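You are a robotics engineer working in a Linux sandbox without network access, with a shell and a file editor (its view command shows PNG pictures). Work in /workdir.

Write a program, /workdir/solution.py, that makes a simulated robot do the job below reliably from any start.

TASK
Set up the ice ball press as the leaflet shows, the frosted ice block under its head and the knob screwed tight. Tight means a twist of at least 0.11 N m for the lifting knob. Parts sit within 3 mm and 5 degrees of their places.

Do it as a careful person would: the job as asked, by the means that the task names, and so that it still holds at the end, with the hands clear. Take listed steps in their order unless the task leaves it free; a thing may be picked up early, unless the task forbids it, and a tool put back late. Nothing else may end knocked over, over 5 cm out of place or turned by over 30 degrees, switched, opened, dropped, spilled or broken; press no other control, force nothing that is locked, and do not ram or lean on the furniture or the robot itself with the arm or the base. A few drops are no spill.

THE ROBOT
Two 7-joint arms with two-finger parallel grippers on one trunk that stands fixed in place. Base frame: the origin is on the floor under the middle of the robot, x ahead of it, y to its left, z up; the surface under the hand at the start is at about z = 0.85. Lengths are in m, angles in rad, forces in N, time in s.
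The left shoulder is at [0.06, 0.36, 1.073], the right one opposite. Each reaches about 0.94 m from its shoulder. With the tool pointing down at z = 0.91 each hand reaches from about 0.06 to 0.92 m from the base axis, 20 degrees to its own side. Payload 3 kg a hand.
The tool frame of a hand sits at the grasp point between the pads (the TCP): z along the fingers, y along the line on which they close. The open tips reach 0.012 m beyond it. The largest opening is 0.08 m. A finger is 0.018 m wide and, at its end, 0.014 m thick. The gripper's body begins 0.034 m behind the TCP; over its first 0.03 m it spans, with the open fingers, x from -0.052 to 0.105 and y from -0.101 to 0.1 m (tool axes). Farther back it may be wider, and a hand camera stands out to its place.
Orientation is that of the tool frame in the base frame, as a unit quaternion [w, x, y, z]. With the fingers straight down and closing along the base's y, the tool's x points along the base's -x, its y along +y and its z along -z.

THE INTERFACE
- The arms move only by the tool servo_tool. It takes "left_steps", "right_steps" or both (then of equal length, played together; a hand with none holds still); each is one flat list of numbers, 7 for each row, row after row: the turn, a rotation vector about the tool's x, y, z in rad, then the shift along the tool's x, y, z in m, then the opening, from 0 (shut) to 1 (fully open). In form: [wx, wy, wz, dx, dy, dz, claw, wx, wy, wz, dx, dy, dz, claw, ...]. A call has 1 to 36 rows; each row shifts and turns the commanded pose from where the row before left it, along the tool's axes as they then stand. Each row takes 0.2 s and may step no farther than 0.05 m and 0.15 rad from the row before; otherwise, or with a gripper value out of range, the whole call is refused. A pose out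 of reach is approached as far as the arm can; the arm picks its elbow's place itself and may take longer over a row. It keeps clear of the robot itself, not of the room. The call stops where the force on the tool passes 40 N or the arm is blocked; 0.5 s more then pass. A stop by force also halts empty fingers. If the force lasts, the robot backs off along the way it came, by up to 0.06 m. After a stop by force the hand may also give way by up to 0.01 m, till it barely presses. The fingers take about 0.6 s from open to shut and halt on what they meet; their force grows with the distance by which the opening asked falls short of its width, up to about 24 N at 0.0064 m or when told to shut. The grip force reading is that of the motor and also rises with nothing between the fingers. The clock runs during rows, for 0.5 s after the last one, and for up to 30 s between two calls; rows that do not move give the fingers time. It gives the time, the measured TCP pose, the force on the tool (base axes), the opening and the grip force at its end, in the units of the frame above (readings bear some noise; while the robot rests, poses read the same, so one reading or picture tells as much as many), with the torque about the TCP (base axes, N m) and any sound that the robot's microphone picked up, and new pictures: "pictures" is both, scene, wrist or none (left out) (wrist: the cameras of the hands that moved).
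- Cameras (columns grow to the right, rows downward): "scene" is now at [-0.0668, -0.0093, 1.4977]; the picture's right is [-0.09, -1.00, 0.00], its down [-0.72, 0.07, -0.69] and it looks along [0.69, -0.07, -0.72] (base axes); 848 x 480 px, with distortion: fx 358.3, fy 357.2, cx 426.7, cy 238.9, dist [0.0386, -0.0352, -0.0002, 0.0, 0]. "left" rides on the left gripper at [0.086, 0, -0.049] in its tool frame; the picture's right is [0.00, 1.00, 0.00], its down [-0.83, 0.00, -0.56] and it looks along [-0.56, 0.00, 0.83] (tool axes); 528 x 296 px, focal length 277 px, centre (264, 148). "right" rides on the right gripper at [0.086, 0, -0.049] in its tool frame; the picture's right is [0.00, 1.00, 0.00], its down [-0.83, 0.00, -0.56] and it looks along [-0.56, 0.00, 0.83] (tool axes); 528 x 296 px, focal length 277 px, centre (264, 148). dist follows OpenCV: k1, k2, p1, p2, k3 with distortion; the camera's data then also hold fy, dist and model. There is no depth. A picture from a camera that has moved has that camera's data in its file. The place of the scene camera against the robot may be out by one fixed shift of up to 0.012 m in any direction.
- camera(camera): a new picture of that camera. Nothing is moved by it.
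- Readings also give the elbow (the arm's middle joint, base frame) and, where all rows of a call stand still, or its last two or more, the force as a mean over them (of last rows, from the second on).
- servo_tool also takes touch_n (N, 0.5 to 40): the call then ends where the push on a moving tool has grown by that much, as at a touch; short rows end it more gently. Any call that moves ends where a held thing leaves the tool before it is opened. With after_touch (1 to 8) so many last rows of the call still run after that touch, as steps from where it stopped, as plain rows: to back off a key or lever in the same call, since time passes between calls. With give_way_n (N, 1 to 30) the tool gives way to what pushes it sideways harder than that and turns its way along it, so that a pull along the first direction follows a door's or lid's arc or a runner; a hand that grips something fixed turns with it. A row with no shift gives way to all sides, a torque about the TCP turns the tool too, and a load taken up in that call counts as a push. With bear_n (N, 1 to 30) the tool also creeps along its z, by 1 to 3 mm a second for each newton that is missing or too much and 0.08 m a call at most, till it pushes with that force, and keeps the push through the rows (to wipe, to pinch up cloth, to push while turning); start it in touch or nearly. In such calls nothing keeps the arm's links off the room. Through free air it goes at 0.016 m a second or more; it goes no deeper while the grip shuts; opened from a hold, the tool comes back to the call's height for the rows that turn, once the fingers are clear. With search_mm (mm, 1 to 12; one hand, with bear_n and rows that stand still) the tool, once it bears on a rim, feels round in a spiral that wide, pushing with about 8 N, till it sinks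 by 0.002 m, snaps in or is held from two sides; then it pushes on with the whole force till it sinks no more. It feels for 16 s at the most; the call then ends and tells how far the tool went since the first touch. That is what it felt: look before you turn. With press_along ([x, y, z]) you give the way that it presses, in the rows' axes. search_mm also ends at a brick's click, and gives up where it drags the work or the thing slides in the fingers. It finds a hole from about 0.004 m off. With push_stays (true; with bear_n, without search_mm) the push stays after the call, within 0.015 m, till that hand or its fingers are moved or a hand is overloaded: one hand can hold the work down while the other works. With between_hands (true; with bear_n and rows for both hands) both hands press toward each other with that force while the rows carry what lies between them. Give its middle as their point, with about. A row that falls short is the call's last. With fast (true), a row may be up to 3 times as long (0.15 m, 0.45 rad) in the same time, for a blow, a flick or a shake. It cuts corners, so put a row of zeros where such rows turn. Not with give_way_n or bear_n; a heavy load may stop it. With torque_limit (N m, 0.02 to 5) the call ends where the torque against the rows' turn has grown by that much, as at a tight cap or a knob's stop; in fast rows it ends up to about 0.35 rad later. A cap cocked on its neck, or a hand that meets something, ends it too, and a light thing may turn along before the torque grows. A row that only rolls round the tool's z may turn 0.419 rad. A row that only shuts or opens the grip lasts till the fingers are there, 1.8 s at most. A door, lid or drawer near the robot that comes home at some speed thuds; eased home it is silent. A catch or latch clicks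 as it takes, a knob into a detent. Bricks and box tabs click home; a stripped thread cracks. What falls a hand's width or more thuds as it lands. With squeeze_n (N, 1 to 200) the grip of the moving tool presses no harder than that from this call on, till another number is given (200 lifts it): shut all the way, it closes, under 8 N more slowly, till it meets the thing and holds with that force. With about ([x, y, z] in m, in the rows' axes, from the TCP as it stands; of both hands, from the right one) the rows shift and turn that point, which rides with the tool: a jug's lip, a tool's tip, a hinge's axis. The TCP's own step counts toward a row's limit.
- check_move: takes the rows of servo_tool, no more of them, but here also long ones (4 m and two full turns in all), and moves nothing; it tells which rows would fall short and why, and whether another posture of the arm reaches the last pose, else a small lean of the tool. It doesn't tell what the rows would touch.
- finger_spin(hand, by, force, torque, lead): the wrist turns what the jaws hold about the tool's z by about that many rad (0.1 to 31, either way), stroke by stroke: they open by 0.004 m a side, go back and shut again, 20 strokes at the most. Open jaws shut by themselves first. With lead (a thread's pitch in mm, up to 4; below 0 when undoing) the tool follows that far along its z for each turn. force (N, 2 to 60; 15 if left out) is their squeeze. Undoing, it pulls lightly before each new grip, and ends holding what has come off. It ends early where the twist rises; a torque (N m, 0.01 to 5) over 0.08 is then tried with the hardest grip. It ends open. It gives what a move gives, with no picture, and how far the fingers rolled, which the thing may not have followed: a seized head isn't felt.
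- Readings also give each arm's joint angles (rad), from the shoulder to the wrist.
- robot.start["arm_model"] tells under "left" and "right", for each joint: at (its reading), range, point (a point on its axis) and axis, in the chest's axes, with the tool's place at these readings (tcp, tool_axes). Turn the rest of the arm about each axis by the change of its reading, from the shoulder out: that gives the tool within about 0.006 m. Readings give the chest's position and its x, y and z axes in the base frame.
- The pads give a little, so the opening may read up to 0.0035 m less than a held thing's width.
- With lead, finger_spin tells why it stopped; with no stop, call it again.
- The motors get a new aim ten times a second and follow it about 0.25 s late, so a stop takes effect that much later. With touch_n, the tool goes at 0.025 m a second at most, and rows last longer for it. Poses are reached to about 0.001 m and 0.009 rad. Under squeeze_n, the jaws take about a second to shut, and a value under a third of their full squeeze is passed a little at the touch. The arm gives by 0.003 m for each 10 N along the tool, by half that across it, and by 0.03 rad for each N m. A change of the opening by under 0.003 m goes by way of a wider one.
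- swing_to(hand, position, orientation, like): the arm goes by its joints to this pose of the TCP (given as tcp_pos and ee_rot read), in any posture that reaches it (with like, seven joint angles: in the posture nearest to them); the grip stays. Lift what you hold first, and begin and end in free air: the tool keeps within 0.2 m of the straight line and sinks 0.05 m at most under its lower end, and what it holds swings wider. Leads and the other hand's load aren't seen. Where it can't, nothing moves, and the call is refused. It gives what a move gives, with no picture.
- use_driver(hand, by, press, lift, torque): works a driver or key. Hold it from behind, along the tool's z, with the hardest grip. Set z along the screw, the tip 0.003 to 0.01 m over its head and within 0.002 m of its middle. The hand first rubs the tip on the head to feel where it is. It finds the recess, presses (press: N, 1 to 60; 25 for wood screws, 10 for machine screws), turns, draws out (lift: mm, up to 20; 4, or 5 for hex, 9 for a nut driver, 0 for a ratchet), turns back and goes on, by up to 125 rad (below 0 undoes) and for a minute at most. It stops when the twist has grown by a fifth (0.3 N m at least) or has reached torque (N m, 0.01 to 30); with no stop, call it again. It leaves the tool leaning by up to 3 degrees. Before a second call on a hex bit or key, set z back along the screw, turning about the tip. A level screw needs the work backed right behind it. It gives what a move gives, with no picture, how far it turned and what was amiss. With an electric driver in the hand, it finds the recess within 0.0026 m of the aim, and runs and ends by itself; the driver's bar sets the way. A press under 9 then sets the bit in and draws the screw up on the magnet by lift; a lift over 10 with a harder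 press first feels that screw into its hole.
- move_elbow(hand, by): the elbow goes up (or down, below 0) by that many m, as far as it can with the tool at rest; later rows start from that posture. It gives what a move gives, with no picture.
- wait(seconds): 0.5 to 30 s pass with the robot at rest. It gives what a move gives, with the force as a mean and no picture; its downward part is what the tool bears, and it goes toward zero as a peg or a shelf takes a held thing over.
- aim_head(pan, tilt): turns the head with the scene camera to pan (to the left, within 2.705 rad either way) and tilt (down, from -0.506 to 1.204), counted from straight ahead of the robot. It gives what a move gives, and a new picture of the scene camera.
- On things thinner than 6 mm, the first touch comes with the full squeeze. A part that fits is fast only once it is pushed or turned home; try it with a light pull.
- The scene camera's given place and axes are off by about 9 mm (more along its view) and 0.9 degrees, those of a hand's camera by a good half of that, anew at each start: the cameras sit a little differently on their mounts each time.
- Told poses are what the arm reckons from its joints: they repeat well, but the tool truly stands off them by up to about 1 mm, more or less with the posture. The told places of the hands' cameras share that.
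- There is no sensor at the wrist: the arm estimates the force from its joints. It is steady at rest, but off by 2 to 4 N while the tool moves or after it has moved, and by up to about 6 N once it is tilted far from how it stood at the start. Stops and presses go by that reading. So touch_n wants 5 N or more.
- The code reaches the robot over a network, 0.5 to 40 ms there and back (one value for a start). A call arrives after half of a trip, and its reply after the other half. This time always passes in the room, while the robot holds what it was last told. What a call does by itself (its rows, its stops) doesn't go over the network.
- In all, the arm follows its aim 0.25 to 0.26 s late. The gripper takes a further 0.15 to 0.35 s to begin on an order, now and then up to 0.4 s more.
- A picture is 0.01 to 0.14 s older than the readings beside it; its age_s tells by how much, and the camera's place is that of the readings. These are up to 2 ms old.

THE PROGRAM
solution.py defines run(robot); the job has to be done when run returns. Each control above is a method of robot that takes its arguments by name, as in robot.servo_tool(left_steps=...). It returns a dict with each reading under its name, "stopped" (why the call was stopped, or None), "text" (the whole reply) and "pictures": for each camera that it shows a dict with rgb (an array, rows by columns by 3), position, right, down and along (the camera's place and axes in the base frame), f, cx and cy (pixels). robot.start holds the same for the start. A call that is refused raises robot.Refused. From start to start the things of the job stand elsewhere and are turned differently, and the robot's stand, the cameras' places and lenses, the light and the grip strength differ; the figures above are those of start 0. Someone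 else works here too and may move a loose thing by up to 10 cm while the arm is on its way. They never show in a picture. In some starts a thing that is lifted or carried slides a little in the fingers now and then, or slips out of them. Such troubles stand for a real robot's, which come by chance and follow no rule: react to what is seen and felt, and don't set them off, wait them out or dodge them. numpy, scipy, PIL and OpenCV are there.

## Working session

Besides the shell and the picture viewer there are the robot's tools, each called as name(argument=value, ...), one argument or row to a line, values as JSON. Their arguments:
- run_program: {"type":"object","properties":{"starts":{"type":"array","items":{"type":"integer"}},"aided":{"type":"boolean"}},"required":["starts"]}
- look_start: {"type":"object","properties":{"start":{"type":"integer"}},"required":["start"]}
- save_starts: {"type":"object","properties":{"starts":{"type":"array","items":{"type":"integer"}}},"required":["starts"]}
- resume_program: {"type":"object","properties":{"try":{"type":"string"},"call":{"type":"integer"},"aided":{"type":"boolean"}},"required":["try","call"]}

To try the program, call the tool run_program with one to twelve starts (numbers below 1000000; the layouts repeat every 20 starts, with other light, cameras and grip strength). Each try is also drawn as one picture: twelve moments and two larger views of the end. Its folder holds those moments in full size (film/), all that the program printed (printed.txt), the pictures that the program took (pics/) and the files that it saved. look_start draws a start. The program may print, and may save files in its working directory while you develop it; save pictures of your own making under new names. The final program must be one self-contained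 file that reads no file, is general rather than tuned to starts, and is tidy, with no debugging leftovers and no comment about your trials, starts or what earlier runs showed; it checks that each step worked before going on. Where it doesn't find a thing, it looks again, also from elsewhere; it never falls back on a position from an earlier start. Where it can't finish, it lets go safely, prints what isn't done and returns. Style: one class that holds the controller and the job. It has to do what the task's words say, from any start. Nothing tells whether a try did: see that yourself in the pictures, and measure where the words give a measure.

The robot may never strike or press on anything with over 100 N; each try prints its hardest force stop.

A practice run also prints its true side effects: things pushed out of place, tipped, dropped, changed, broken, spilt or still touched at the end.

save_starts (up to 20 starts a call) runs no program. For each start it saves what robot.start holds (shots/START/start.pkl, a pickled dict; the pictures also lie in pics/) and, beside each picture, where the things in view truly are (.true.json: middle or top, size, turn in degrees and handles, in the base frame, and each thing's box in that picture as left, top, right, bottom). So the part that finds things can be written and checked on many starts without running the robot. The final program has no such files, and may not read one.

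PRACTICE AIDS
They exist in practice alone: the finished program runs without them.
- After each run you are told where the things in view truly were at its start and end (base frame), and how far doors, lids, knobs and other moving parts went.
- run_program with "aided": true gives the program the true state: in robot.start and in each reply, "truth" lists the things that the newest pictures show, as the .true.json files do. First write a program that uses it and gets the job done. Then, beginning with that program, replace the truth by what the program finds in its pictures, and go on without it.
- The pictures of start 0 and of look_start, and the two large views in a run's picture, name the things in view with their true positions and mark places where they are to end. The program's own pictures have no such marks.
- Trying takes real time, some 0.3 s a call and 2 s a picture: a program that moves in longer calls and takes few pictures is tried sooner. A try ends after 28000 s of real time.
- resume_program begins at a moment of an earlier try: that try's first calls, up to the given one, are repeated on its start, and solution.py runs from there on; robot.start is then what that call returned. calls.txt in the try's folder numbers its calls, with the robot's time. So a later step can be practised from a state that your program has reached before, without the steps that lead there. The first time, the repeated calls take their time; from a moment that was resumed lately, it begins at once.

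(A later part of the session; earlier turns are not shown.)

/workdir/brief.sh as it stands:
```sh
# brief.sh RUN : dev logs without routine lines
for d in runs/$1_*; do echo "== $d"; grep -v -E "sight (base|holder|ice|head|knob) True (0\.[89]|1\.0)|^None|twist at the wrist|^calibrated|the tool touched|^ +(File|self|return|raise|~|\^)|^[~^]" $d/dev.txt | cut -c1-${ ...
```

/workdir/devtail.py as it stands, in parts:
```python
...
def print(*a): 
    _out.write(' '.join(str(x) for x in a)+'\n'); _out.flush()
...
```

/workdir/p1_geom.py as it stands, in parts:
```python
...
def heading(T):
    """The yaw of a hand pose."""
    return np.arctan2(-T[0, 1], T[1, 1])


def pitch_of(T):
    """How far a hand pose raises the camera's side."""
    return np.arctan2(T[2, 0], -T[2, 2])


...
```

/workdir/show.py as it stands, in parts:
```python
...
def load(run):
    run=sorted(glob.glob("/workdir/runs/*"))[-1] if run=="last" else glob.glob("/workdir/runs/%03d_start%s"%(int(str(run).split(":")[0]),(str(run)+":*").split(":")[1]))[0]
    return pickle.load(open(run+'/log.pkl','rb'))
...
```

```bash
cd /workdir && sh brief.sh 016 | head -150
```

```text
== runs/016_start7
#13 l gauge rod 1 0.99 [1.99, 1.0] err [-1.0, 0.1, 0.3] 0.0 tilt 0.3/0 true in tool [0.3, 0.8, 38.6] tilt 0
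rod 1 height 22.3
#14 l gauge rod 1 0.94 [0.95, 0.98] err [-0.7, -0.2, -0.5] 0.0 tilt 0.3/0 true in tool [0.4, 0.4, 37.8] tilt 0
rod 1 height 0.2
#15 in_place rod 1 True 0.82 [0.4, -1.6, -1.6] 0.0
Trouble: the rod 2 slipped out of the fingers
  [88 servo_tool t=115.5] ['heard: thud']
  [92 check_move t=None] ['every row is in reach']
#18 in_place rod 1 True 0.92 [0.6, -0.1, -0.1] 4.6
#18 in_place rod 2 False 0.16 [-0.2, -2.5, 0.7] -4.6
  [97 check_move t=None] ['every row is in reach']
  [102 check_move t=None] ['every row is in reach']
  [108 check_move t=None] ['every row is in reach']
  [112 check_move t=None] ['every row is in reach']
#22 examine rod guess [351.8, 42.5, 859.8] -> False truth [([0.545, 0.375, 0.005], 90), ([0.544, 0.056, 0.937], 0)]
  [120 check_move t=None] ['every row is in reach']
  [124 check_move t=None] ['every row is in reach']
#24 examine rod guess [350.2, 243.5, 859.8] -> False truth [([0.545, 0.375, 0.005], 90), ([0.544, 0.056, 0.937], 0)]
  [130 check_move t=None] ['every row is in reach']
  [135 check_move t=None] ['every row is in reach']
#26 examine rod guess [354.3, 102.5, 859.8] -> False truth [([0.545, 0.375, 0.005], 90), ([0.544, 0.056, 0.937], 0)]
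  [141 check_move t=None] ['every row is in reach']
  [148 check_move t=None] ['every row is in reach']
  [152 check_move t=None] ['every row is in reach']
#29 examine rod guess [349.1, -2.5, 859.8] -> False truth [([0.545, 0.375, 0.005], 90), ([0.544, 0.056, 0.937], 0)]
  [158 check_move t=None] ['every row is in reach']
  [163 check_move t=None] ['every row is in reach']
#31 examine rod guess [431.7, -199.9, 859.8] -> False truth [([0.545, 0.375, 0.005], 90), ([0.544, 0.056, 0.937], 0)]
  [169 check_move t=None] ['every row is in reach']
  [174 check_move t=None] ['every row is in reach']
#33 examine rod guess [617.7, -198.4, 859.8] -> False truth [([0.545, 0.375, 0.005], 90), ([0.544, 0.056, 0.937], 0)]
  [180 check_move t=None] ['every row is in reach']
  [186 check_move t=None] ['every row is in reach']
  [190 check_move t=None] ['every row is in reach']
#36 examine rod guess [355.4, -38.5, 859.8] -> False truth [([0.545, 0.375, 0.005], 90), ([0.544, 0.056, 0.937], 0)]
  [196 check_move t=None] ['every row is in reach']
  [201 check_move t=None] ['every row is in reach']
#38 examine rod guess [356.4, -164.5, 859.8] -> False truth [([0.545, 0.375, 0.005], 90), ([0.544, 0.056, 0.937], 0)]
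  [207 check_move t=None] ['every row is in reach']
  [212 check_move t=None] ['every row is in reach']
#40 examine rod guess [355.9, -95.5, 859.8] -> False truth [([0.545, 0.375, 0.005], 90), ([0.544, 0.056, 0.937], 0)]
  [220 check_move t=None] ['every row is in reach']
  [228 check_move t=None] ['every row is in reach']
  [232 check_move t=None] ['every row is in reach']
#43 examine rod guess [360.9, 21.6, 859.8] -> False truth [([0.545, 0.375, 0.005], 90), ([0.544, 0.056, 0.937], 0)]
  [240 check_move t=None] ['every row is in reach']
  [244 check_move t=None] ['every row is in reach']
#45 examine rod guess [360.0, 138.6, 859.8] -> False truth [([0.545, 0.375, 0.005], 90), ([0.544, 0.056, 0.937], 0)]
  [250 check_move t=None] ['every row is in reach']
  [255 check_move t=None] ['every row is in reach']
#47 examine rod guess [360.4, 87.6, 859.8] -> False truth [([0.545, 0.375, 0.005], 90), ([0.544, 0.056, 0.937], 0)]
  [261 check_move t=None] ['every row is in reach']
  [267 check_move t=None] ['every row is in reach']
  [271 check_move t=None] ['every row is in reach']
#50 examine rod guess [409.9, 271.0, 859.8] -> False truth [([0.545, 0.375, 0.005], 90), ([0.544, 0.056, 0.937], 0)]
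  [277 check_move t=None] ['every row is in reach']
  [282 check_move t=None] ['every row is in reach']
#52 examine rod guess [354.6, 69.5, 859.8] -> False truth [([0.545, 0.375, 0.005], 90), ([0.544, 0.056, 0.937], 0)]
  [288 check_move t=None] ['every row is in reach']
  [293 check_move t=None] ['every row is in reach']
#54 examine rod guess [335.4, 213.4, 859.8] -> False truth [([0.545, 0.375, 0.005], 90), ([0.544, 0.056, 0.937], 0)]
Trouble: cannot find the rod 2
  [302 check_move t=None] ['every row is in reach']
#55 in_place rod 1 True 0.91 [0.6, -0.1, -0.0] 4.6
#55 in_place rod 2 False 0.16 [-0.4, -2.6, 0.4] -4.6
  [307 check_move t=None] ['every row is in reach']
  [312 check_move t=None] ['every row is in reach']
  [318 check_move t=None] ['every row is in reach']
  [322 check_move t=None] ['every row is in reach']
#59 examine rod guess [351.8, 36.5, 859.8] -> False truth [([0.545, 0.375, 0.005], 90), ([0.544, 0.056, 0.937], 0)]
  [330 check_move t=None] ['every row is in reach']
  [334 check_move t=None] ['every row is in reach']
#61 examine rod guess [354.5, 78.5, 904.8] -> False truth [([0.545, 0.375, 0.005], 90), ([0.544, 0.056, 0.937], 0)]
  [339 check_move t=None] ['every row is in reach']
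  [343 check_move t=None] ['every row is in reach']
#63 examine rod guess [354.3, 105.5, 859.8] -> False truth [([0.545, 0.375, 0.005], 90), ([0.544, 0.056, 0.937], 0)]
  [349 check_move t=None] ['every row is in reach']
  [356 check_move t=None] ['every row is in reach']
  [360 check_move t=None] ['every row is in reach']
#66 examine rod guess [352.1, -2.5, 859.8] -> False truth [([0.545, 0.375, 0.005], 90), ([0.544, 0.056, 0.937], 0)]
  [366 check_move t=None] ['every row is in reach']
  [371 check_move t=None] ['every row is in reach']
#68 examine rod guess [355.5, -41.5, 904.8] -> False truth [([0.545, 0.375, 0.005], 90), ([0.544, 0.056, 0.937], 0)]
  [376 check_move t=None] ['every row is in reach']
  [380 check_move t=None] ['every row is in reach']
#70 examine rod guess [410.7, -200.0, 859.8] -> False truth [([0.545, 0.375, 0.005], 90), ([0.544, 0.056, 0.937], 0)]
  [388 check_move t=None] ['every row is in reach']
  [394 check_move t=None] ['every row is in reach']
  [398 check_move t=None] ['every row is in reach']
#73 examine rod guess [356.1, -125.5, 859.8] -> False truth [([0.545, 0.375, 0.005], 90), ([0.544, 0.056, 0.937], 0)]
  [404 check_move t=None] ['every row is in reach']
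  [409 check_move t=None] ['every row is in reach']
#75 examine rod guess [355.3, -20.5, 859.8] -> False truth [([0.545, 0.375, 0.005], 90), ([0.544, 0.056, 0.937], 0)]
  [415 check_move t=None] ['every row is in reach']
  [420 check_move t=None] ['every row is in reach']
#77 examine rod guess [355.7, -74.5, 859.8] -> False truth [([0.545, 0.375, 0.005], 90), ([0.544, 0.056, 0.937], 0)]
  [428 check_move t=None] ['every row is in reach']
  [434 check_move t=None] ['every row is in reach']
  [439 check_move t=None] ['every row is in reach']
#80 examine rod guess [360.0, 141.6, 859.8] -> False truth [([0.545, 0.375, 0.005], 90), ([0.544, 0.056, 0.937], 0)]
  [447 check_move t=None] ['every row is in reach']
  [451 check_move t=None] ['every row is in reach']
#82 examine rod guess [361.0, 12.6, 859.8] -> False truth [([0.545, 0.375, 0.005], 90), ([0.544, 0.056, 0.937], 0)]
  [459 check_move t=None] ['every row is in reach']
  [463 check_move t=None] ['every row is in reach']
#84 examine rod guess [360.4, 90.6, 859.8] -> False truth [([0.545, 0.375, 0.005], 90), ([0.544, 0.056, 0.937], 0)]
  [469 check_move t=None] ['every row is in reach']
  [475 check_move t=None] ['every row is in reach']
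  [479 check_move t=None] ['every row is in reach']
#87 examine rod guess [351.5, 81.5, 859.8] -> False truth [([0.545, 0.375, 0.005], 90), ([0.544, 0.056, 0.937], 0)]
  [485 check_move t=None] ['every row is in reach']
  [490 check_move t=None] ['every row is in reach']
#89 examine rod guess [418.9, 271.0, 859.8] -> False truth [([0.545, 0.375, 0.005], 90), ([0.544, 0.056, 0.937], 0)]
  [496 check_move t=None] ['every row is in reach']
  [501 check_move t=None] ['every row is in reach']
#91 examine rod guess [614.0, 269.6, 859.8] -> False truth [([0.545, 0.375, 0.005], 90), ([0.544, 0.056, 0.937], 0)]
Trouble: cannot find the rod 2
  [509 check_move t=None] ['every row is in reach']
#92 in_place rod 1 True 0.90 [1.2, 0.5, -0.4] 2.3
#92 in_place rod 2 False 0.20 [-0.2, -2.6, 0.6] -4.6
  [514 check_move t=None] ['every row is in reach']
  [519 check_move t=None] ['every row is in reach']
  [525 check_move t=None] ['every row is in reach']
  [529 check_move t=None] ['every row is in reach']
#96 examine rod guess [351.8, 45.5, 859.8] -> False truth [([0.545, 0.375, 0.005], 90), ([0.544, 0.056, 0.937], 0)]
  [537 check_move t=None] ['every row is in reach']
  [541 check_move t=None] ['every row is in reach']
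#98 examine rod guess [354.4, 93.5, 904.8] -> False truth [([0.545, 0.375, 0.005], 90), ([0.544, 0.056, 0.937], 0)]
  [546 check_move t=None] ['every row is in reach']
  [550 check_move t=None] ['every row is in reach']
#100 examine rod guess [350.3, 219.5, 859.8] -> False truth [([0.545, 0.375, 0.005], 90), ([0.544, 0.056, 0.937], 0)]
  [556 check_move t=None] ['every row is in reach']
  [563 check_move t=None] ['every row is in reach']
  [567 check_move t=None] ['every row is in reach']
#103 examine rod guess [352.1, 3.5, 859.8] -> False truth [([0.545, 0.375, 0.005], 90), ([0.544, 0.056, 0.937], 0)]
  [573 check_move t=None] ['every row is in reach']
  [578 check_move t=None] ['every row is in reach']
#105 examine rod guess [355.4, -35.5, 904.8] -> False truth [([0.545, 0.375, 0.005], 90), ([0.544, 0.056, 0.937], 0)]
  [584 check_move t=None] ['every row is in reach']
  [588 check_move t=None] ['every row is in reach']
#107 examine rod guess [351.4, 93.5, 859.8] -> False truth [([0.545, 0.375, 0.005], 90), ([0.544, 0.056, 0.937], 0)]
  [594 check_move t=None] ['every row is in reach']
  [601 check_move t=None] ['every row is in reach']
  [605 check_move t=None] ['every row is in reach']
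#110 examine rod guess [350.2, -137.5, 859.8] -> False truth [([0.545, 0.375, 0.005], 90), ([0.544, 0.056, 0.937], 0)]
  [611 check_move t=None] ['every row is in reach']
  [616 check_move t=None] ['every row is in reach']
#112 examine rod guess [355.3, -20.5, 859.8] -> False truth [([0.545, 0.375, 0.005], 90), ([0.544, 0.056, 0.937], 0)]
  [622 check_move t=None] ['every row is in reach']
```

View /workdir/runs/016_start7/film.png

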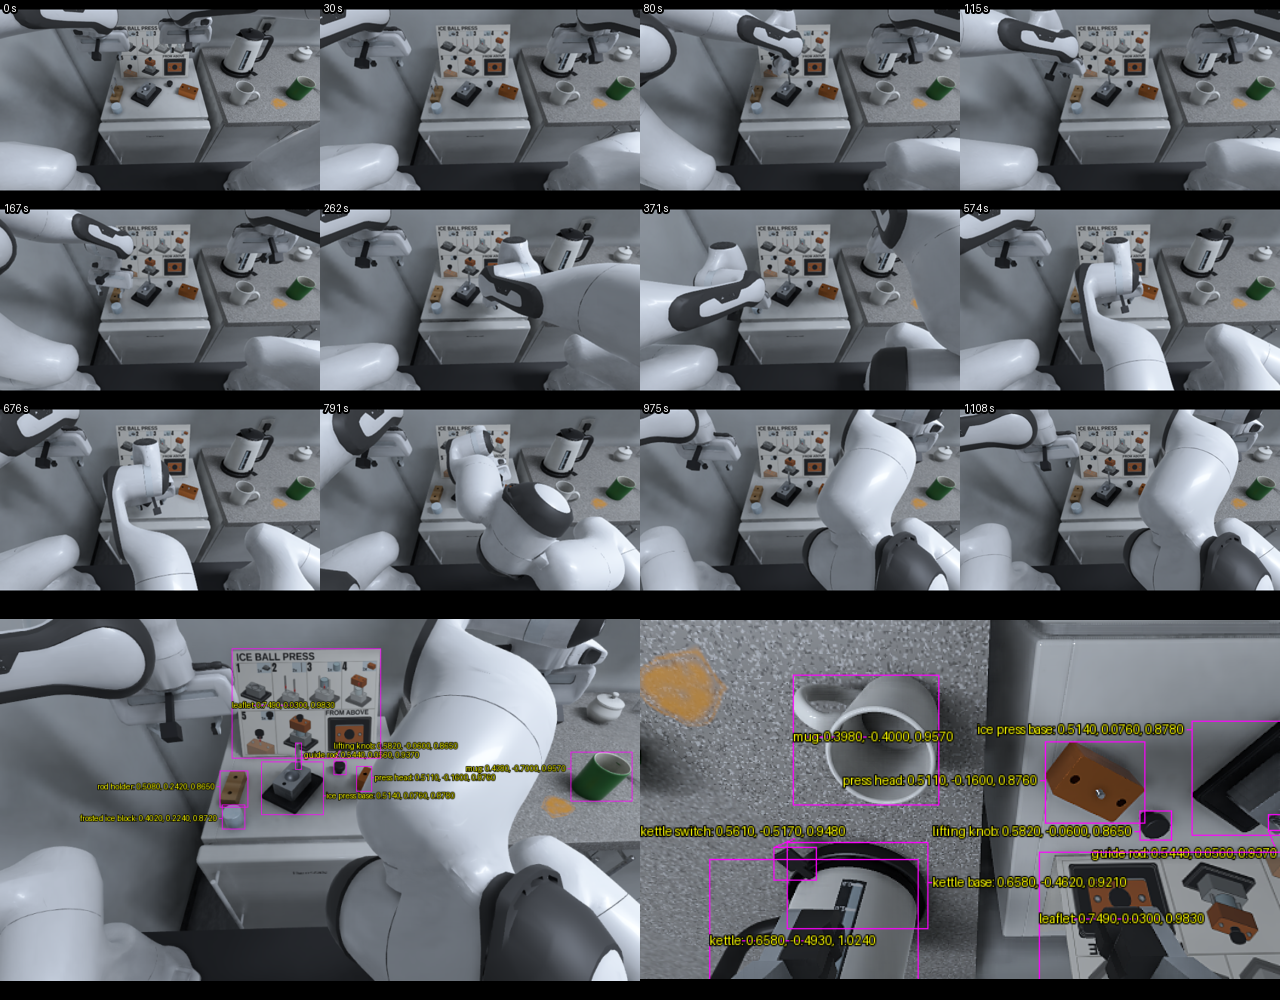

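```bash
cd /workdir && sed -n 76,92p runs/016_start7/calls.txt | cut -c1-420; grep -n -v -E "check_move|examine" runs/016_start7/dev.txt | sed -n 14,60p | cut -c1-220; ls runs/016_start7/ runs/016_start7/film
```

```text
76 98.3 s servo_tool
77 103.7 s servo_tool
78 104.4 s servo_tool
79 105.4 s wait
80 105.5 s camera
81 108.4 s servo_tool
82 109.2 s servo_tool
83 110.2 s wait
84 110.2 s camera
85 111.8 s servo_tool
86 113.0 s servo_tool
87 114.1 s servo_tool
88 115.5 s servo_tool
89 116.6 s servo_tool
90 117.5 s servo_tool
91 119.1 s servo_tool
92 119.3 s check_move
14:#13 l sight base True 0.96 err [-1.1, -0.6, -0.2] 0.1 tilt 0.0/0
15:#13 l gauge rod 1 0.99 [1.99, 1.0] err [-1.0, 0.1, 0.3] 0.0 tilt 0.3/0 true in tool [0.3, 0.8, 38.6] tilt 0
16:rod 1 height 22.3
17:#14 l gauge rod 1 0.94 [0.95, 0.98] err [-0.7, -0.2, -0.5] 0.0 tilt 0.3/0 true in tool [0.4, 0.4, 37.8] tilt 0
18:rod 1 height 0.2
19:#15 in_place rod 1 True 0.82 [0.4, -1.6, -1.6] 0.0
20:#16 l sight holder True 1.00 err [0.2, 0.6, -0.2] 0.7 tilt 0.0/0
21:Trouble: the rod 2 slipped out of the fingers
22:  [88 servo_tool t=115.5] ['heard: thud']
24:#18 l sight base True 0.98 err [-1.3, -0.2, -0.2] 0.1 tilt 0.0/0
25:#18 in_place rod 1 True 0.92 [0.6, -0.1, -0.1] 4.6
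26:#18 in_place rod 2 False 0.16 [-0.2, -2.5, 0.7] -4.6
28:#19 l sight holder True 1.00 err [-0.2, 0.5, -0.2] 0.8 tilt 0.0/0
79:Trouble: cannot find the rod 2
81:#55 l sight base True 0.98 err [-1.0, 0.1, -0.2] 0.1 tilt 0.0/0
82:#55 in_place rod 1 True 0.91 [0.6, -0.1, -0.0] 4.6
83:#55 in_place rod 2 False 0.16 [-0.4, -2.6, 0.4] -4.6
85:#56 l sight holder True 0.99 err [-0.1, 0.3, -0.2] 0.8 tilt 0.0/0
136:Trouble: cannot find the rod 2
138:#92 l sight base True 0.98 err [-0.8, -0.1, -0.2] 0.1 tilt 0.0/0
139:#92 in_place rod 1 True 0.90 [1.2, 0.5, -0.4] 2.3
140:#92 in_place rod 2 False 0.20 [-0.2, -2.6, 0.6] -4.6
142:#93 l sight holder True 1.00 err [-0.2, 0.4, -0.2] 0.8 tilt 0.0/0
184:  [678 servo_tool t=866.3] ['the left forearm leant on something, up to 64 N', 'hardest press of base, trunk or arm so far: 64 N', 'stops so far: 1', 'stopped in row 17 (left hand): the arm was blocked; the commanded
185:Trouble: the left hand did not get through (stopped in row 17 (left hand): the arm was blocked; the commanded pose is now the measured one)
186:  [679 servo_tool t=867.2] ['hardest press of base, trunk or arm so far: 64 N', 'stops so far: 1']
187:  [680 servo_tool t=868.1] ['hardest press of base, trunk or arm so far: 64 N', 'stops so far: 1']
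188:  [681 servo_tool t=869.1] ['hardest press of base, trunk or arm so far: 64 N', 'stops so far: 1']
190:  [683 servo_tool t=875.4] ['hardest press of base, trunk or arm so far: 64 N', 'stops so far: 1']
191:  [684 wait t=876.4] ['hardest press of base, trunk or arm so far: 64 N', 'stops so far: 1']
192:#122 l sight base True 0.98 err [-0.5, -0.0, -0.2] 0.1 tilt 0.0/0
193:#122 in_place rod 1 True 0.85 [1.7, 1.0, -0.6] 4.6
194:#122 in_place rod 2 False 0.16 [-0.4, -2.6, 0.5] -4.6
195:  [686 servo_tool t=877.5] ['hardest press of base, trunk or arm so far: 64 N', 'stops so far: 1']
197:  [688 servo_tool t=884.6] ['the left forearm leant on something, up to 86 N', 'hardest press of base, trunk or arm so far: 86 N', 'stops so far: 2', 'stopped in row 21 (left hand): the arm was blocked; the commanded
198:Trouble: the left hand did not get through (stopped in row 21 (left hand): the arm was blocked; the commanded pose is now the measured one)
199:  [689 servo_tool t=885.6] ['hardest press of base, trunk or arm so far: 86 N', 'stops so far: 2']
200:  [690 servo_tool t=886.5] ['hardest press of base, trunk or arm so far: 86 N', 'stops so far: 2']
201:  [691 servo_tool t=887.4] ['hardest press of base, trunk or arm so far: 86 N', 'stops so far: 2']
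203:  [693 servo_tool t=892.8] ['hardest press of base, trunk or arm so far: 86 N', 'stops so far: 2']
204:  [694 wait t=893.8] ['hardest press of base, trunk or arm so far: 86 N', 'stops so far: 2']
205:#123 l sight base True 0.98 err [-0.6, 0.1, -0.2] 0.1 tilt 0.0/0
206:#123 in_place rod 1 True 0.92 [1.8, 1.4, -0.7] 4.6
207:#123 in_place rod 2 False 0.16 [-0.3, -2.7, 0.3] -2.3
208:  [696 servo_tool t=894.9] ['hardest press of base, trunk or arm so far: 86 N', 'stops so far: 2']
210:  [698 servo_tool t=902.0] ['the left forearm leant on something, up to 71 N', 'hardest press of base, trunk or arm so far: 86 N', 'stops so far: 3', 'stopped in row 23 (left hand): the arm was blocked (forearm on so
211:Trouble: the left hand did not get through (stopped in row 23 (left hand): the arm was blocked (forearm on something outside); the commanded pose is now the measured one)
runs/016_start7/:
calls.txt
dev.txt
film
film.png
log.pkl
pics
printed.txt
solution.py

runs/016_start7/film:
00_0s.png
01_30s.png
02_80s.png
03_115s.png
04_167s.png
05_262s.png
06_371s.png
07_574s.png
08_676s.png
09_791s.png
10_975s.png
11_1108s.png
```

```bash
cd /workdir && grep -v -E "check_move" runs/016_start9/dev.txt | cut -c1-160 | tail -42
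```

```text
#4 l sight base True 0.93 err [5.7, 1.2, -7.7] 0.5 tilt 1.0/0
#5 l sight base True 0.96 err [4.2, -0.4, -8.1] 0.5 tilt 0.5/0
calibrated left [-0.5, 4.9, -8.6] table 850.8 err [0.7, -0.2, 0.8] -0.2 tilt 0.0/0
#6 r sight base True 0.98 err [-1.5, 2.2, 0.9] 0.1 tilt 0.4/0
#7 r sight base True 0.97 err [0.7, 3.2, 1.4] 0.1 tilt 0.4/0
#8 r sight base True 0.96 err [-1.6, 2.1, 2.3] 0.0 tilt 0.3/0
#9 r sight base True 0.93 err [-2.4, 1.3, 0.6] 0.1 tilt 0.6/0
#10 r sight base True 0.99 err [-3.0, -1.6, 1.3] 0.1 tilt 0.0/0
calibrated right [-2.4, 2.4, 1.9] table 850.8 err [0.6, -0.6, 0.8] -0.0 tilt 0.0/0
#11 l sight holder True 1.00 err [0.9, -0.3, 0.8] 0.1 tilt 0.0/0
#13 l sight base True 0.99 err [0.7, -0.4, 0.8] -0.2 tilt 0.0/0
#13 l gauge rod 1 0.78 [0.85, 0.83] err [0.8, 0.1, 0.7] 0.0 tilt 0.3/0 true in tool [1.1, -0.2, 39.8] tilt 0
rod 1 height 0.3
#14 in_place rod 1 True 0.98 [-0.3, 1.2, -0.3] -4.6
#15 l sight holder True 1.00 err [0.6, 0.0, 0.8] 0.3 tilt 0.0/0
#17 l sight base True 0.97 err [0.6, -0.2, 0.8] -0.3 tilt 0.0/0
#17 l gauge rod 2 0.64 [0.75, 0.74] err [-0.3, 0.0, 0.5] 0.0 tilt 0.4/0 true in tool [0.1, 0.0, 38.9] tilt 0
rod 2 height 22.8
#18 l gauge rod 2 0.67 [0.8, 0.74] err [-0.3, -0.4, 1.3] 0.0 tilt 0.2/0 true in tool [0.1, 0.4, 39.7] tilt 0
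rod 2 height -0.1
#19 in_place rod 2 True 0.83 [0.2, 0.4, -0.8] 0.0
#20 l sight ice True 0.97 err [0.2, -0.5, 0.8] 0.0 tilt 0.0/0
#22 l sight base True 0.98 err [0.4, -0.8, 0.8] -0.3 tilt 0.0/0
#22 l gauge ice 0.93 [1.83, 1.88] err [0.3, -1.5, 1.4] 0.0 tilt 0.2/0 true in tool [0.8, -0.5, 24.8] tilt 0
ice height 0.1
#23 in_place ice True 0.77 [0.3, -0.5, -1.3] 0.0
#24 l sight head True 1.00 err [0.8, -1.1, 0.6] -0.6 tilt 0.2/0
#26 l sight base True 1.00 err [0.6, -0.3, 0.8] -0.0 tilt 0.0/0
#26 l gauge head 0.77 [1.74, 1.97] err [-0.6, -1.0, 0.2] -0.3 tilt 0.3/0 true in tool [1.0, 0.4, 8.4] tilt 0
head height -0.3
#27 in_place head True 0.99 [-0.4, 0.6, -0.3] -0.3
#28 r sight knob True 0.96 err [-0.1, -0.9, 0.8] -14.6 tilt 0.0/0
#30 r sight head True 1.00 err [1.0, -0.9, 1.5] -0.2 tilt 0.4/0
#30 r gauge knob 0.91 [1.91, 1.96] err [0.8, -0.7, 0.8] -14.7 tilt 0.4/0 true in tool [0.2, 0.3, 11.0] tilt 0
knob height 7.5
  [167 finger_spin t=383.4] ['stopped: the twist at the wrist rose to the torque asked for']
#31 in_place head True 1.00 [0.6, 0.1, 0.1] -1.4
#31 in_place knob True 0.95 [-0.2, 0.4, -0.5] -0.9
#32 l sight base True 1.00 err [0.5, -0.1, 0.8] -0.3 tilt 0.0/0
#32 in_place head True 0.98 [0.7, 0.5, -0.0] -1.2
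#32 in_place knob True 0.96 [-0.3, -0.2, -0.3] -10.1
The press is set up and the knob is tight.
```

```bash
cd /workdir && grep -B3 -A3 -i "slip" runs/014_start7/dev.txt runs/014_start8/dev.txt | cut -c1-250 | head -30; grep -n "def pick" -A28 p5_v2.py | grep -n "raised\|move" ; cp solution.py sol_dev_backup.py; cat > solution.py <<'E'
import numpy as np
def run(robot):
    def rep(r):
        t=[(x['centre'],x['tilt']) for x in r.get('truth') or [] if x['name']=='guide rod']
        print(r.get('time'),r.get('left_tcp_pos'),r.get('left_grip_width'),r.get('stopped'),t,[l for l in r['text'].split('\n') if 'heard' in l])
    rep(robot.start)
    rep(robot.camera(camera='left'))
    for k in range(3):
        rep(robot.servo_tool(left_steps=[0,0,0,0,0,0,0],pictures='both'))
E
```

```text
runs/014_start7/dev.txt-rod 1 height -0.0
runs/014_start7/dev.txt-rod 1 confirm 0.84 [ 0.  -0.6 -1.8] [ 0.2 -0.1  0. ]
runs/014_start7/dev.txt-#15 l sight holder True 1.00 err [0.1, 0.5, -0.9] 0.7 tilt 0.0/0
runs/014_start7/dev.txt:the rod 2 slipped out of the fingers
runs/014_start7/dev.txt-RECOVER rod 2 [([0.478, 0.246, 0.913], 0), ([0.544, 0.057, 0.937], 0)]
runs/014_start7/dev.txt- exception occurred:
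runs/014_start7/dev.txt-
--
runs/014_start8/dev.txt-#10 r sight base True 0.99 err [6.3, -1.0, 0.4] -0.9 tilt 0.4/0
runs/014_start8/dev.txt-calibrated right [6.1, -3.1, -0.9] table 849.1 err [-0.5, -1.2, -0.9] -0.3 tilt 0.0/0
runs/014_start8/dev.txt-#11 l sight holder True 1.00 err [0.2, -0.3, -0.9] -0.2 tilt 0.0/0
runs/014_start8/dev.txt:the rod 1 slipped out of the fingers
runs/014_start8/dev.txt-RECOVER rod 1 [([0.467, 0.221, 0.913], 0), ([0.526, 0.219, 0.913], 0)]
runs/014_start8/dev.txt- exception occurred:
runs/014_start8/dev.txt-
```

resume_program(
  try="016_start7",
  call=86,
  aided=true,
)

```text
start 7: the program ran to its end; ended at 115 s after 4 calls; force stops 0; side effects: press rod0 is still touched; picture: runs/017_start7/film.png
truly, at the start (base frame, m): ice press base middle [0.514, 0.076, 0.878], turned 148.0 degrees; guide rod middle [0.478, 0.245, 0.913], turned -96.0 degrees; guide rod middle [0.538, 0.239, 0.913], turned -96.0 degrees; frosted ice block middle [0.402, 0.224, 0.872], turned 168.0 degrees; press head middle [0.511, -0.16, 0.876], turned -118.0 degrees; lifting knob middle [0.582, -0.06, 0.865], turned 142.0 degrees; rod holder middle [0.508, 0.242, 0.865], turned -96.0 degrees; leaflet middle [0.749, 0.03, 0.983], turned -90.0 degrees; mug middle [0.398, -0.4, 0.957], turned -120.0 degrees; kettle lid middle [0.659, -0.465, 1.125], turned to -0.0 degrees (shut 0.0, open 82.0); kettle middle [0.658, -0.493, 1.024], turned -90.0 degrees; kettle base middle [0.658, -0.462, 0.921], turned -90.0 degrees
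truly, at the end (base frame, m): ice press base middle [0.514, 0.076, 0.878], turned 148.0 degrees; guide rod middle [0.478, 0.246, 0.954], turned -96.0 degrees; guide rod middle [0.544, 0.056, 0.937], turned 163.0 degrees; frosted ice block middle [0.402, 0.224, 0.872], turned 168.0 degrees; press head middle [0.511, -0.16, 0.876], turned -118.0 degrees; lifting knob middle [0.582, -0.06, 0.865], turned 142.0 degrees; rod holder middle [0.508, 0.242, 0.865], turned -96.0 degrees; mug middle [0.398, -0.4, 0.957], turned -120.0 degrees; kettle switch middle [0.561, -0.517, 0.948], turned to 0.0 degrees (shut 0.0, open 14.0); leaflet middle [0.749, 0.03, 0.983], turned -90.0 degrees; kettle middle [0.658, -0.493, 1.024], turned -90.0 degrees; kettle base middle [0.658, -0.462, 0.921], turned -90.0 degrees; mug middle [0.438, -0.7, 0.957], turned -70.0 degrees
truly, parts that move: kettle lid turns from 0 (shut) to 82 (open) degrees: -0 at the start, -0 to -0 on the way, -0 at the end; kettle switch turns from 0 (shut) to 14 (open) degrees: 0 at the start, 0 to 0 on the way, 0 at the end
113.0 [0.4778, 0.246, 0.9923] 0.0095 None [([0.478, 0.246, 0.954], 0), ([0.544, 0.056, 0.937], 0)] []
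None None None None [([0.478, 0.246, 0.954], 0), ([0.544, 0.056, 0.937], 0)] []
113.7 [0.4777, 0.246, 0.992] 0.0095 None [([0.478, 0.246, 0.954], 0), ([0.544, 0.056, 0.937], 0)] []
114.5 [0.4777, 0.246, 0.992] 0.0095 None [([0.478, 0.246, 0.954], 0), ([0.544, 0.056, 0.937], 0)] []
115.3 [0.4777, 0.246, 0.992] 0.0095 None [([0.478, 0.246, 0.954], 0), ([0.544, 0.056, 0.937], 0)] []
```

resume_program(
  try="016_start7",
  call=87,
  aided=true,
)

```text
start 7: the program ran to its end; ended at 117 s after 4 calls; force stops 0; side effects: press rod0 on the floor; picture: runs/018_start7/film.png
truly, at the start (base frame, m): ice press base middle [0.514, 0.076, 0.878], turned 148.0 degrees; guide rod middle [0.478, 0.245, 0.913], turned -96.0 degrees; guide rod middle [0.538, 0.239, 0.913], turned -96.0 degrees; frosted ice block middle [0.402, 0.224, 0.872], turned 168.0 degrees; press head middle [0.511, -0.16, 0.876], turned -118.0 degrees; lifting knob middle [0.582, -0.06, 0.865], turned 142.0 degrees; rod holder middle [0.508, 0.242, 0.865], turned -96.0 degrees; leaflet middle [0.749, 0.03, 0.983], turned -90.0 degrees; mug middle [0.398, -0.4, 0.957], turned -120.0 degrees; kettle lid middle [0.659, -0.465, 1.125], turned to -0.0 degrees (shut 0.0, open 82.0); kettle middle [0.658, -0.493, 1.024], turned -90.0 degrees; kettle base middle [0.658, -0.462, 0.921], turned -90.0 degrees
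truly, at the end (base frame, m): ice press base middle [0.514, 0.076, 0.878], turned 148.0 degrees; guide rod middle [0.544, 0.056, 0.937], turned 163.0 degrees; frosted ice block middle [0.402, 0.224, 0.872], turned 168.0 degrees; press head middle [0.511, -0.16, 0.876], turned -118.0 degrees; lifting knob middle [0.582, -0.06, 0.865], turned 142.0 degrees; rod holder middle [0.508, 0.242, 0.865], turned -96.0 degrees; mug middle [0.398, -0.4, 0.957], turned -120.0 degrees; kettle switch middle [0.561, -0.517, 0.948], turned to 0.0 degrees (shut 0.0, open 14.0); leaflet middle [0.749, 0.03, 0.983], turned -90.0 degrees; kettle middle [0.658, -0.493, 1.024], turned -90.0 degrees; kettle base middle [0.658, -0.462, 0.921], turned -90.0 degrees; mug middle [0.438, -0.7, 0.957], turned -70.0 degrees
truly, parts that move: kettle lid turns from 0 (shut) to 82 (open) degrees: -0 at the start, -0 to -0 on the way, -0 at the end; kettle switch turns from 0 (shut) to 14 (open) degrees: 0 at the start, 0 to 0 on the way, 0 at the end
114.1 [0.4776, 0.2465, 1.0275] 0.0 None [([0.507, 0.29, 0.911], 61), ([0.544, 0.056, 0.937], 0)] []
None None None None [([0.514, 0.302, 0.895], 88), ([0.544, 0.056, 0.937], 0)] []
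115.2 [0.4776, 0.2464, 1.0274] 0.0 stopped in row 1 (left hand): the held thing left the tool; the commanded pose is now the measured one [([0.544, 0.056, 0.937], 0)] ['heard: thud']
115.9 [0.4776, 0.2464, 1.0274] 0.0 None [([0.544, 0.056, 0.937], 0)] []
116.7 [0.4776, 0.2464, 1.0274] 0.0 None [([0.544, 0.056, 0.937], 0)] []
```

```bash
cd /workdir && grep -n "def take\|def pick\|def grasp" -A40 p5_v2.py | grep -n "raised(\|self.move(\|self.go(" | head; for s in 7 8; do grep -n "" runs/014_start$s/calls.txt | tail -12 | head -12 | cut -c1-60| tr '\n' ';'; echo; done
```

```text
41:306-            self.travel(hand, raised(T @ grip, 0.04 if name == "rod" else 0.07))
64:64 89.0 s servo_tool;65:65 90.0 s wait;66:66 90.1 s camera;67:67 93.0 s servo_tool;68:68 94.1 s wait;69:69 94.1 s camera;70:70 95.5 s servo_tool;71:71 96.6 s servo_tool;72:72 97.7 s wait;73:73 97.7 s camera;74:74 99.1 s servo_tool;75:75 100.2 s servo_tool;
38:38 54.8 s servo_tool;39:39 55.8 s wait;40:40 55.8 s camera;41:41 58.7 s servo_tool;42:42 59.7 s wait;43:43 59.7 s camera;44:44 61.1 s servo_tool;45:45 62.2 s servo_tool;46:46 63.2 s wait;47:47 63.2 s camera;48:48 64.6 s servo_tool;49:49 65.7 s servo_tool;
```

```bash
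cd /workdir && cp sol_dev_backup.py solution.py && cat > t13.py <<'E'
exec(open('/workdir/show.py').read())
L=load(sys.argv[1])
for i,l in enumerate(L):
    if l['hand']=='scene' or i%int(sys.argv[2]): continue
    h=l['hand']; r=l['read']
    print(i,h[0],np.round(r[h+'_tcp_pos'],2),'yaw %.1f p %.1f'%(heading(l['tool']),pitch_of(l['tool'])),np.round(r[h+'_joint angles'],1),np.round(r[h+'_elbow'],2))
d=pickle.load(open('shots/0/start.pkl','rb'))
if len(sys.argv)>3: print(json.dumps(d['arm_model']))
E
python3 t13.py 16:7 3 1
```

```text
3 l [0.52 0.08 1.01] yaw 0.0 p 0.2 [0.1 0.2 0.4 2.  0.1 1.2 0.5] [0.19 0.31 1.37]
6 r [0.46 0.08 1.05] yaw 0.0 p -0.0 [ 0.5  0.2  0.3  1.9 -0.1  1.1  0.9] [ 0.16 -0.27  1.37]
9 r [0.47 0.06 1.  ] yaw 0.3 p -0.2 [ 0.5  0.1  0.4  2.2 -0.3  0.7  0.7] [ 0.15 -0.28  1.38]
12 l [0.54 0.24 0.95] yaw -0.4 p -0.0 [ 0.   0.   0.2  2.4  0.   0.7 -0.1] [0.14 0.34 1.39]
15 l [0.54 0.06 1.04] yaw -2.1 p 0.0 [ 0.2  0.1  0.4  2.  -0.   1.  -1.5] [0.16 0.31 1.38]
18 l [0.48 0.05 1.06] yaw 0.6 p 0.0 [ 0.  -0.1  0.6  2.2  0.1  1.   1.2] [0.1  0.31 1.39]
21 r [0.33 0.04 0.99] yaw 0.3 p 0.0 [ 0.3 -0.1  0.7  2.4  0.1  0.9  0.6] [ 0.07 -0.3   1.39]
24 l [0.41 0.23 0.98] yaw -0.2 p 0.7 [-0.1  0.   0.4  2.3  0.1  1.5  0.1] [0.15 0.34 1.39]
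27 l [0.44 0.02 1.09] yaw 0.2 p 0.2 [ 0.1 -0.1  0.6  2.1  0.2  1.3  0.8] [0.1  0.31 1.39]
30 r [ 0.43 -0.22  0.99] yaw 1.3 p 0.0 [-0.1 -0.4  0.5  2.7  0.2  0.9 -1.1] [ 0.01 -0.31  1.39]
33 r [ 0.63 -0.14  1.04] yaw 1.3 p 0.7 [ 0.1  0.6  0.6  1.4 -0.7  1.8 -0.6] [ 0.3  -0.29  1.29]
36 r [ 0.41 -0.02  0.98] yaw 0.4 p 0.7 [-0.2  0.6  1.   1.8 -0.2  1.6  0.6] [ 0.28 -0.33  1.31]
39 r [ 0.33 -0.11  0.99] yaw 0.4 p 0.0 [-0.2 -0.7  1.   2.7  0.7  1.1 -0.2] [-0.08 -0.25  1.35]
42 r [0.34 0.02 0.99] yaw 0.2 p 0.1 [-0.6 -0.8  1.4  2.4  0.9  1.2  0. ] [-0.08 -0.17  1.3 ]
45 l [0.42 0.13 0.98] yaw -0.2 p 0.7 [0.1 0.2 0.4 2.1 0.1 1.5 0.3] [0.19 0.32 1.37]
48 l [0.48 0.3  1.09] yaw -1.6 p 0.2 [-0.  -0.4  0.2  2.4 -0.1  1.1 -1.4] [0.02 0.34 1.4 ]
51 l [0.33 0.07 0.99] yaw -0.3 p 0.0 [ 0.1 -0.4  0.7  2.6  0.4  0.9  0.3] [-0.02  0.31  1.39]
54 l [0.39 0.2  0.98] yaw -0.2 p 0.7 [-0.2  0.   0.6  2.3  0.1  1.5  0.1] [0.15 0.33 1.39]
57 l [0.43 0.26 1.09] yaw -0.3 p 0.2 [-0.2 -0.4  0.4  2.4  0.2  1.4 -0.2] [0.   0.31 1.39]
60 l [0.33 0.08 1.03] yaw -0.2 p 0.1 [-0.1 -0.6  0.8  2.6  0.5  1.1  0.2] [-0.07  0.29  1.37]
63 l [0.41 0.1  0.98] yaw -0.1 p 0.7 [-0.3  0.3  0.9  2.1  0.1  1.5  0.5] [0.21 0.34 1.36]
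66 r [0.41 0.01 0.98] yaw 0.2 p 0.7 [-1.4 -0.9  1.8  1.7  0.9  2.  -0.1] [ 0.1  -0.09  1.25]
69 r [ 0.4  -0.22  0.99] yaw 1.3 p 0.0 [-0.6 -0.7  1.   2.7  0.7  1.  -1.5] [-0.05 -0.2   1.34]
72 r [ 0.33 -0.14  0.99] yaw 0.4 p 0.0 [-0.6 -1.2  1.2  2.7  1.   1.5 -0.6] [-0.14 -0.14  1.21]
75 r [0.41 0.   0.98] yaw 0.4 p 0.7 [-1.4 -1.   1.8  1.7  0.8  2.  -0.3] [ 0.09 -0.08  1.24]
78 l [0.53 0.23 1.09] yaw 2.8 p 0.2 [ 0.4 -0.3 -0.1  2.4 -0.   0.8 -3.2] [0.05 0.38 1.4 ]
81 r [0.34 0.01 0.99] yaw 0.2 p 0.0 [-0.7 -1.3  1.3  2.3  1.2  1.6 -0.2] [-0.12 -0.11  1.18]
84 l [0.41 0.07 0.98] yaw -0.3 p 0.7 [-0.1  0.3  0.7  2.   0.   1.6  0.4] [0.22 0.32 1.35]
87 l [0.41 0.07 0.98] yaw -0.2 p 0.7 [-0.3  0.4  1.   2.   0.   1.5  0.5] [0.24 0.35 1.35]
90 l [0.61 0.3  0.99] yaw -1.3 p 0.1 [-0.8  0.2  1.   2.1 -0.3  0.9 -1. ] [0.19 0.39 1.37]
93 l [0.5  0.28 1.06] yaw -1.3 p -0.0 [-0.2 -0.3  0.4  2.4  0.1  1.  -1.2] [0.04 0.32 1.4 ]
96 r [0.41 0.06 0.98] yaw 0.3 p 0.7 [-1.4 -1.2  1.7  1.5  1.1  2.2 -0.1] [ 0.1  -0.06  1.19]
99 l [0.33 0.22 0.98] yaw -0.3 p 0.1 [-0.2 -0.8  0.7  2.9  0.6  1.1 -0.3] [-0.12  0.26  1.33]
102 r [ 0.33 -0.    0.99] yaw 0.2 p 0.0 [-0.7 -1.4  1.3  2.4  1.3  1.7 -0.2] [-0.12 -0.1   1.14]
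105 r [ 0.41 -0.02  1.02] yaw 0.2 p 0.7 [-1.4 -1.1  1.6  1.7  0.9  2.2 -0.3] [ 0.09 -0.07  1.22]
108 l [0.44 0.06 1.09] yaw -0.5 p 0.2 [-0.6 -0.2  1.2  2.1  0.2  1.4  0. ] [0.08 0.28 1.39]
111 r [ 0.33 -0.03  0.99] yaw 0.4 p 0.0 [-0.7 -1.3  1.3  2.4  1.2  1.6 -0.4] [-0.13 -0.11  1.16]
114 r [ 0.41 -0.06  0.98] yaw 0.4 p 0.7 [-1.3 -1.1  1.6  1.9  0.8  2.  -0.5] [ 0.07 -0.07  1.22]
117 l [0.42 0.13 0.97] yaw -0.2 p 0.7 [-0.4  0.3  0.9  2.1  0.   1.5  0.4] [0.21 0.35 1.36]
120 l [0.34 0.08 0.98] yaw -0.3 p 0.0 [-0.3 -0.6  1.1  2.6  0.7  1.  -0. ] [-0.06  0.25  1.35]
123 l [0.48 0.05 1.06] yaw 0.6 p 0.0 [-1.6  0.1  2.2  2.2 -0.1  1.   1.3] [0.13 0.35 1.39]
126 l [0.48 0.05 1.06] yaw 0.6 p -0.0 [-1.7  0.1  2.3  2.2 -0.1  1.   1.3] [0.12 0.34 1.39]
129 l [0.48 0.05 1.06] yaw 0.6 p -0.0 [-1.8  0.1  2.4  2.2 -0.1  1.   1.3] [0.12 0.34 1.39]
132 l [0.48 0.05 1.06] yaw 0.6 p 0.0 [-1.7  0.1  2.4  2.2 -0.1  1.   1.3] [0.12 0.34 1.39]
135 l [0.48 0.05 1.06] yaw 0.6 p -0.0 [-1.8  0.1  2.4  2.2 -0.1  1.   1.3] [0.12 0.34 1.39]
138 l [0.48 0.05 1.06] yaw 0.6 p -0.0 [-1.8  0.1  2.4  2.2 -0.1  1.   1.3] [0.12 0.34 1.39]
141 l [0.48 0.05 1.06] yaw 0.6 p -0.0 [-1.8  0.1  2.4  2.2 -0.1  1.   1.3] [0.12 0.34 1.39]
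144 l [0.48 0.05 1.06] yaw 0.6 p -0.0 [-1.8  0.1  2.4  2.2 -0.1  1.   1.3] [0.12 0.34 1.39]
147 l [0.48 0.05 1.06] yaw 0.6 p -0.0 [-1.8  0.1  2.4  2.2 -0.1  1.   1.3] [0.12 0.34 1.39]
{"left": {"at": [0.23667, 0.02566, 0.0925, 1.8017, -0.00227, 1.31406, 0.32917], "range": [[-2.86234, 2.86234], [-1.72788, 1.72788], [-2.86234, 2.86234], [0.10472, 3.03687], [-2.86234, 2.86234], [-0.57596, 3.12414], [-3.64774, 2.07694]], "point": [[0.06, 0.36, 0.0], [0.06, 0.36, 0.0], [0.0679, 0.3581, 0.3159], [0.1459, 0.3314, 0.3138], [0.5172, 0.2045, 0.2961], [0.5172, 0.2045, 0.2961], [0.6005, 0.176, 0.1892]], "axis": [[0.0, 0.0, -1.0], [0.2345, 0.9721, 0.0], [-0.025, 0.006, -0.9997], [0.3233, 0.9463, -0.0024], [-0.9151, 0.3133, 0.2537], [0.3238, 0.9461, -0.0003], [-0.0001, 0.0003, 1.0]], "slides": [false, false, false, false, false, false, false], "tcp": [0.6005, 0.176, 0.0892], "tool_axes": [[-1.0, 0.0005, -0.0001], [0.0005, 1.0, -0.0003], [0.0001, -0.0003, -1.0]]}, "right": {"at": [0.1391, -0.16773, 0.0925, 1.97763, 0.01623, 1.33029, 0.22585], "range": [[-2.86234, 2.86234], [-1.72788, 1.72788], [-2.86234, 2.86234], [0.10472, 3.03687], [-2.86234, 2.86234], [-0.57596, 3.12414], [-3.64774, 2.07694]], "point": [[0.06, -0.36, 0.0], [0.06, -0.36, 0.0], [0.0078, -0.3673, 0.3116], [0.0869, -0.3485, 0.3253], [0.4692, -0.259, 0.3141], [0.4692, -0.259, 0.3141], [0.555, -0.2392, 0.2072]], "axis": [[0.0, 0.0, 1.0], [-0.1387, 0.9903, 0.0], [-0.1653, -0.0231, 0.986], [-0.2284, 0.9735, -0.0154], [0.9465, 0.2183, -0.2376], [-0.2246, 0.9744, 0.0004], [0.0005, 0.0005, -1.0]], "slides": [false, false, false, false, false, false, false], "tcp": [0.5551, -0.2391, 0.1072], "tool_axes": [[-1.0, -0.0007, -0.0005], [-0.0007, 1.0, 0.0005], [0.0005, 0.0005, -1.0]]}}
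```

```bash
cd /workdir && python3 t13.py 16:9 2 | cut -c1-100; cat t11.py; python3 - <<'E'
exec(open('/workdir/show.py').read())
L=load('16:7')
print([i for i,l in enumerate(L) if not l['tag']][:40])
E
```

```text
2 l [0.51 0.06 1.  ] yaw 0.8 p 0.0 [ 0.1  0.1  0.5  2.2 -0.1  0.9  1.4] [0.16 0.31 1.38]
4 l [0.47 0.08 1.  ] yaw -0.3 p -0.3 [ 0.1 -0.2  0.5  2.5  0.   0.5  0.3] [0.07 0.32 1.4 ]
6 r [0.47 0.06 1.06] yaw 0.0 p -0.0 [ 0.3  0.1  0.5  2.  -0.1  1.1  0.9] [ 0.16 -0.29  1.38]
8 r [0.53 0.06 1.01] yaw -0.0 p 0.2 [ 0.3  0.5  0.5  1.6 -0.1  1.3  0.8] [ 0.25 -0.27  1.32]
10 r [0.51 0.05 1.  ] yaw 1.1 p -0.0 [ 0.2  0.3  0.6  1.9 -0.2  1.  -0.2] [ 0.21 -0.28  1.35]
12 l [0.44 0.22 0.95] yaw -0.3 p 0.0 [-0.1 -0.3  0.4  2.7  0.2  0.7 -0. ] [0.05 0.33 1.4 ]
14 l [0.51 0.02 1.05] yaw -0.1 p -0.0 [ 0.   0.1  0.6  2.  -0.1  1.   0.6] [0.15 0.31 1.38]
16 l [0.5  0.24 0.95] yaw -0.3 p 0.0 [-0.1 -0.1  0.4  2.5  0.1  0.7 -0. ] [0.1  0.33 1.4 ]
18 l [0.52 0.1  1.03] yaw -0.1 p 0.0 [-0.   0.   0.5  2.2 -0.   1.   0.4] [0.13 0.32 1.39]
20 l [0.4  0.04 0.97] yaw -0.3 p -0.0 [ 0.1 -0.1  0.6  2.5  0.1  0.8  0.4] [0.08 0.31 1.39]
22 l [0.52 0.06 1.06] yaw -1.7 p 0.0 [ 0.2  0.   0.4  2.1 -0.   1.1 -1.1] [0.13 0.31 1.39]
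24 l [ 0.51 -0.12  0.95] yaw -1.0 p 0.0 [ 0.5  0.5  0.4  1.8 -0.2  1.  -0. ] [0.24 0.23 1.32]
26 l [0.51 0.06 1.06] yaw -1.7 p -0.0 [ 0.2  0.   0.4  2.1  0.   1.  -1.1] [0.13 0.31 1.39]
28 r [ 0.4  -0.07  0.95] yaw 0.2 p -0.0 [-0.1 -0.1  0.8  2.5  0.1  0.7  0.4] [ 0.08 -0.3   1.39]
30 r [0.52 0.06 1.05] yaw -0.1 p -0.0 [-0.   0.3  0.8  1.8 -0.3  1.1  1. ] [ 0.22 -0.3   1.35]
32 l [0.48 0.08 1.06] yaw -0.5 p -0.0 [ 0.  -0.1  0.5  2.2  0.1  1.   0. ] [0.08 0.32 1.4 ]
exec(open('/workdir/show.py').read())
for r in ('12:0','12:3','12:5'):
    L=load(r)
    for i,l in enumerate(L):
        tr=[t for t in l['truth'] or [] if t['name']=='guide rod' and t['tilt']>60]
        if not tr or l['hand']=='scene': continue
        lost='rod 1' if r=='12:5' else 'rod 2'
        v=view_of(l,[lost]); t0=time.time(); S=suspects(v,'rod',l['things']['leaflet'])
        g=grain_of(v,.25)
        print(r,i,project(v,np.array(tr[0]['centre'])).round(),[(((placed(T,MIDDLES['rod'])-tr[0]['centre'])*1000).round()[:2].tolist(),streak_scores(v,g,placed(T,MIDDLES['rod'])[None],T[:3,2])[0].round(2).item()) for T in S],round(time.time()-t0,1))
[0, 12, 15, 17, 20, 27, 34, 41, 48, 57, 64, 71, 78, 85, 94, 101, 108, 115, 128, 131, 134, 137, 140, 143, 146]
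```

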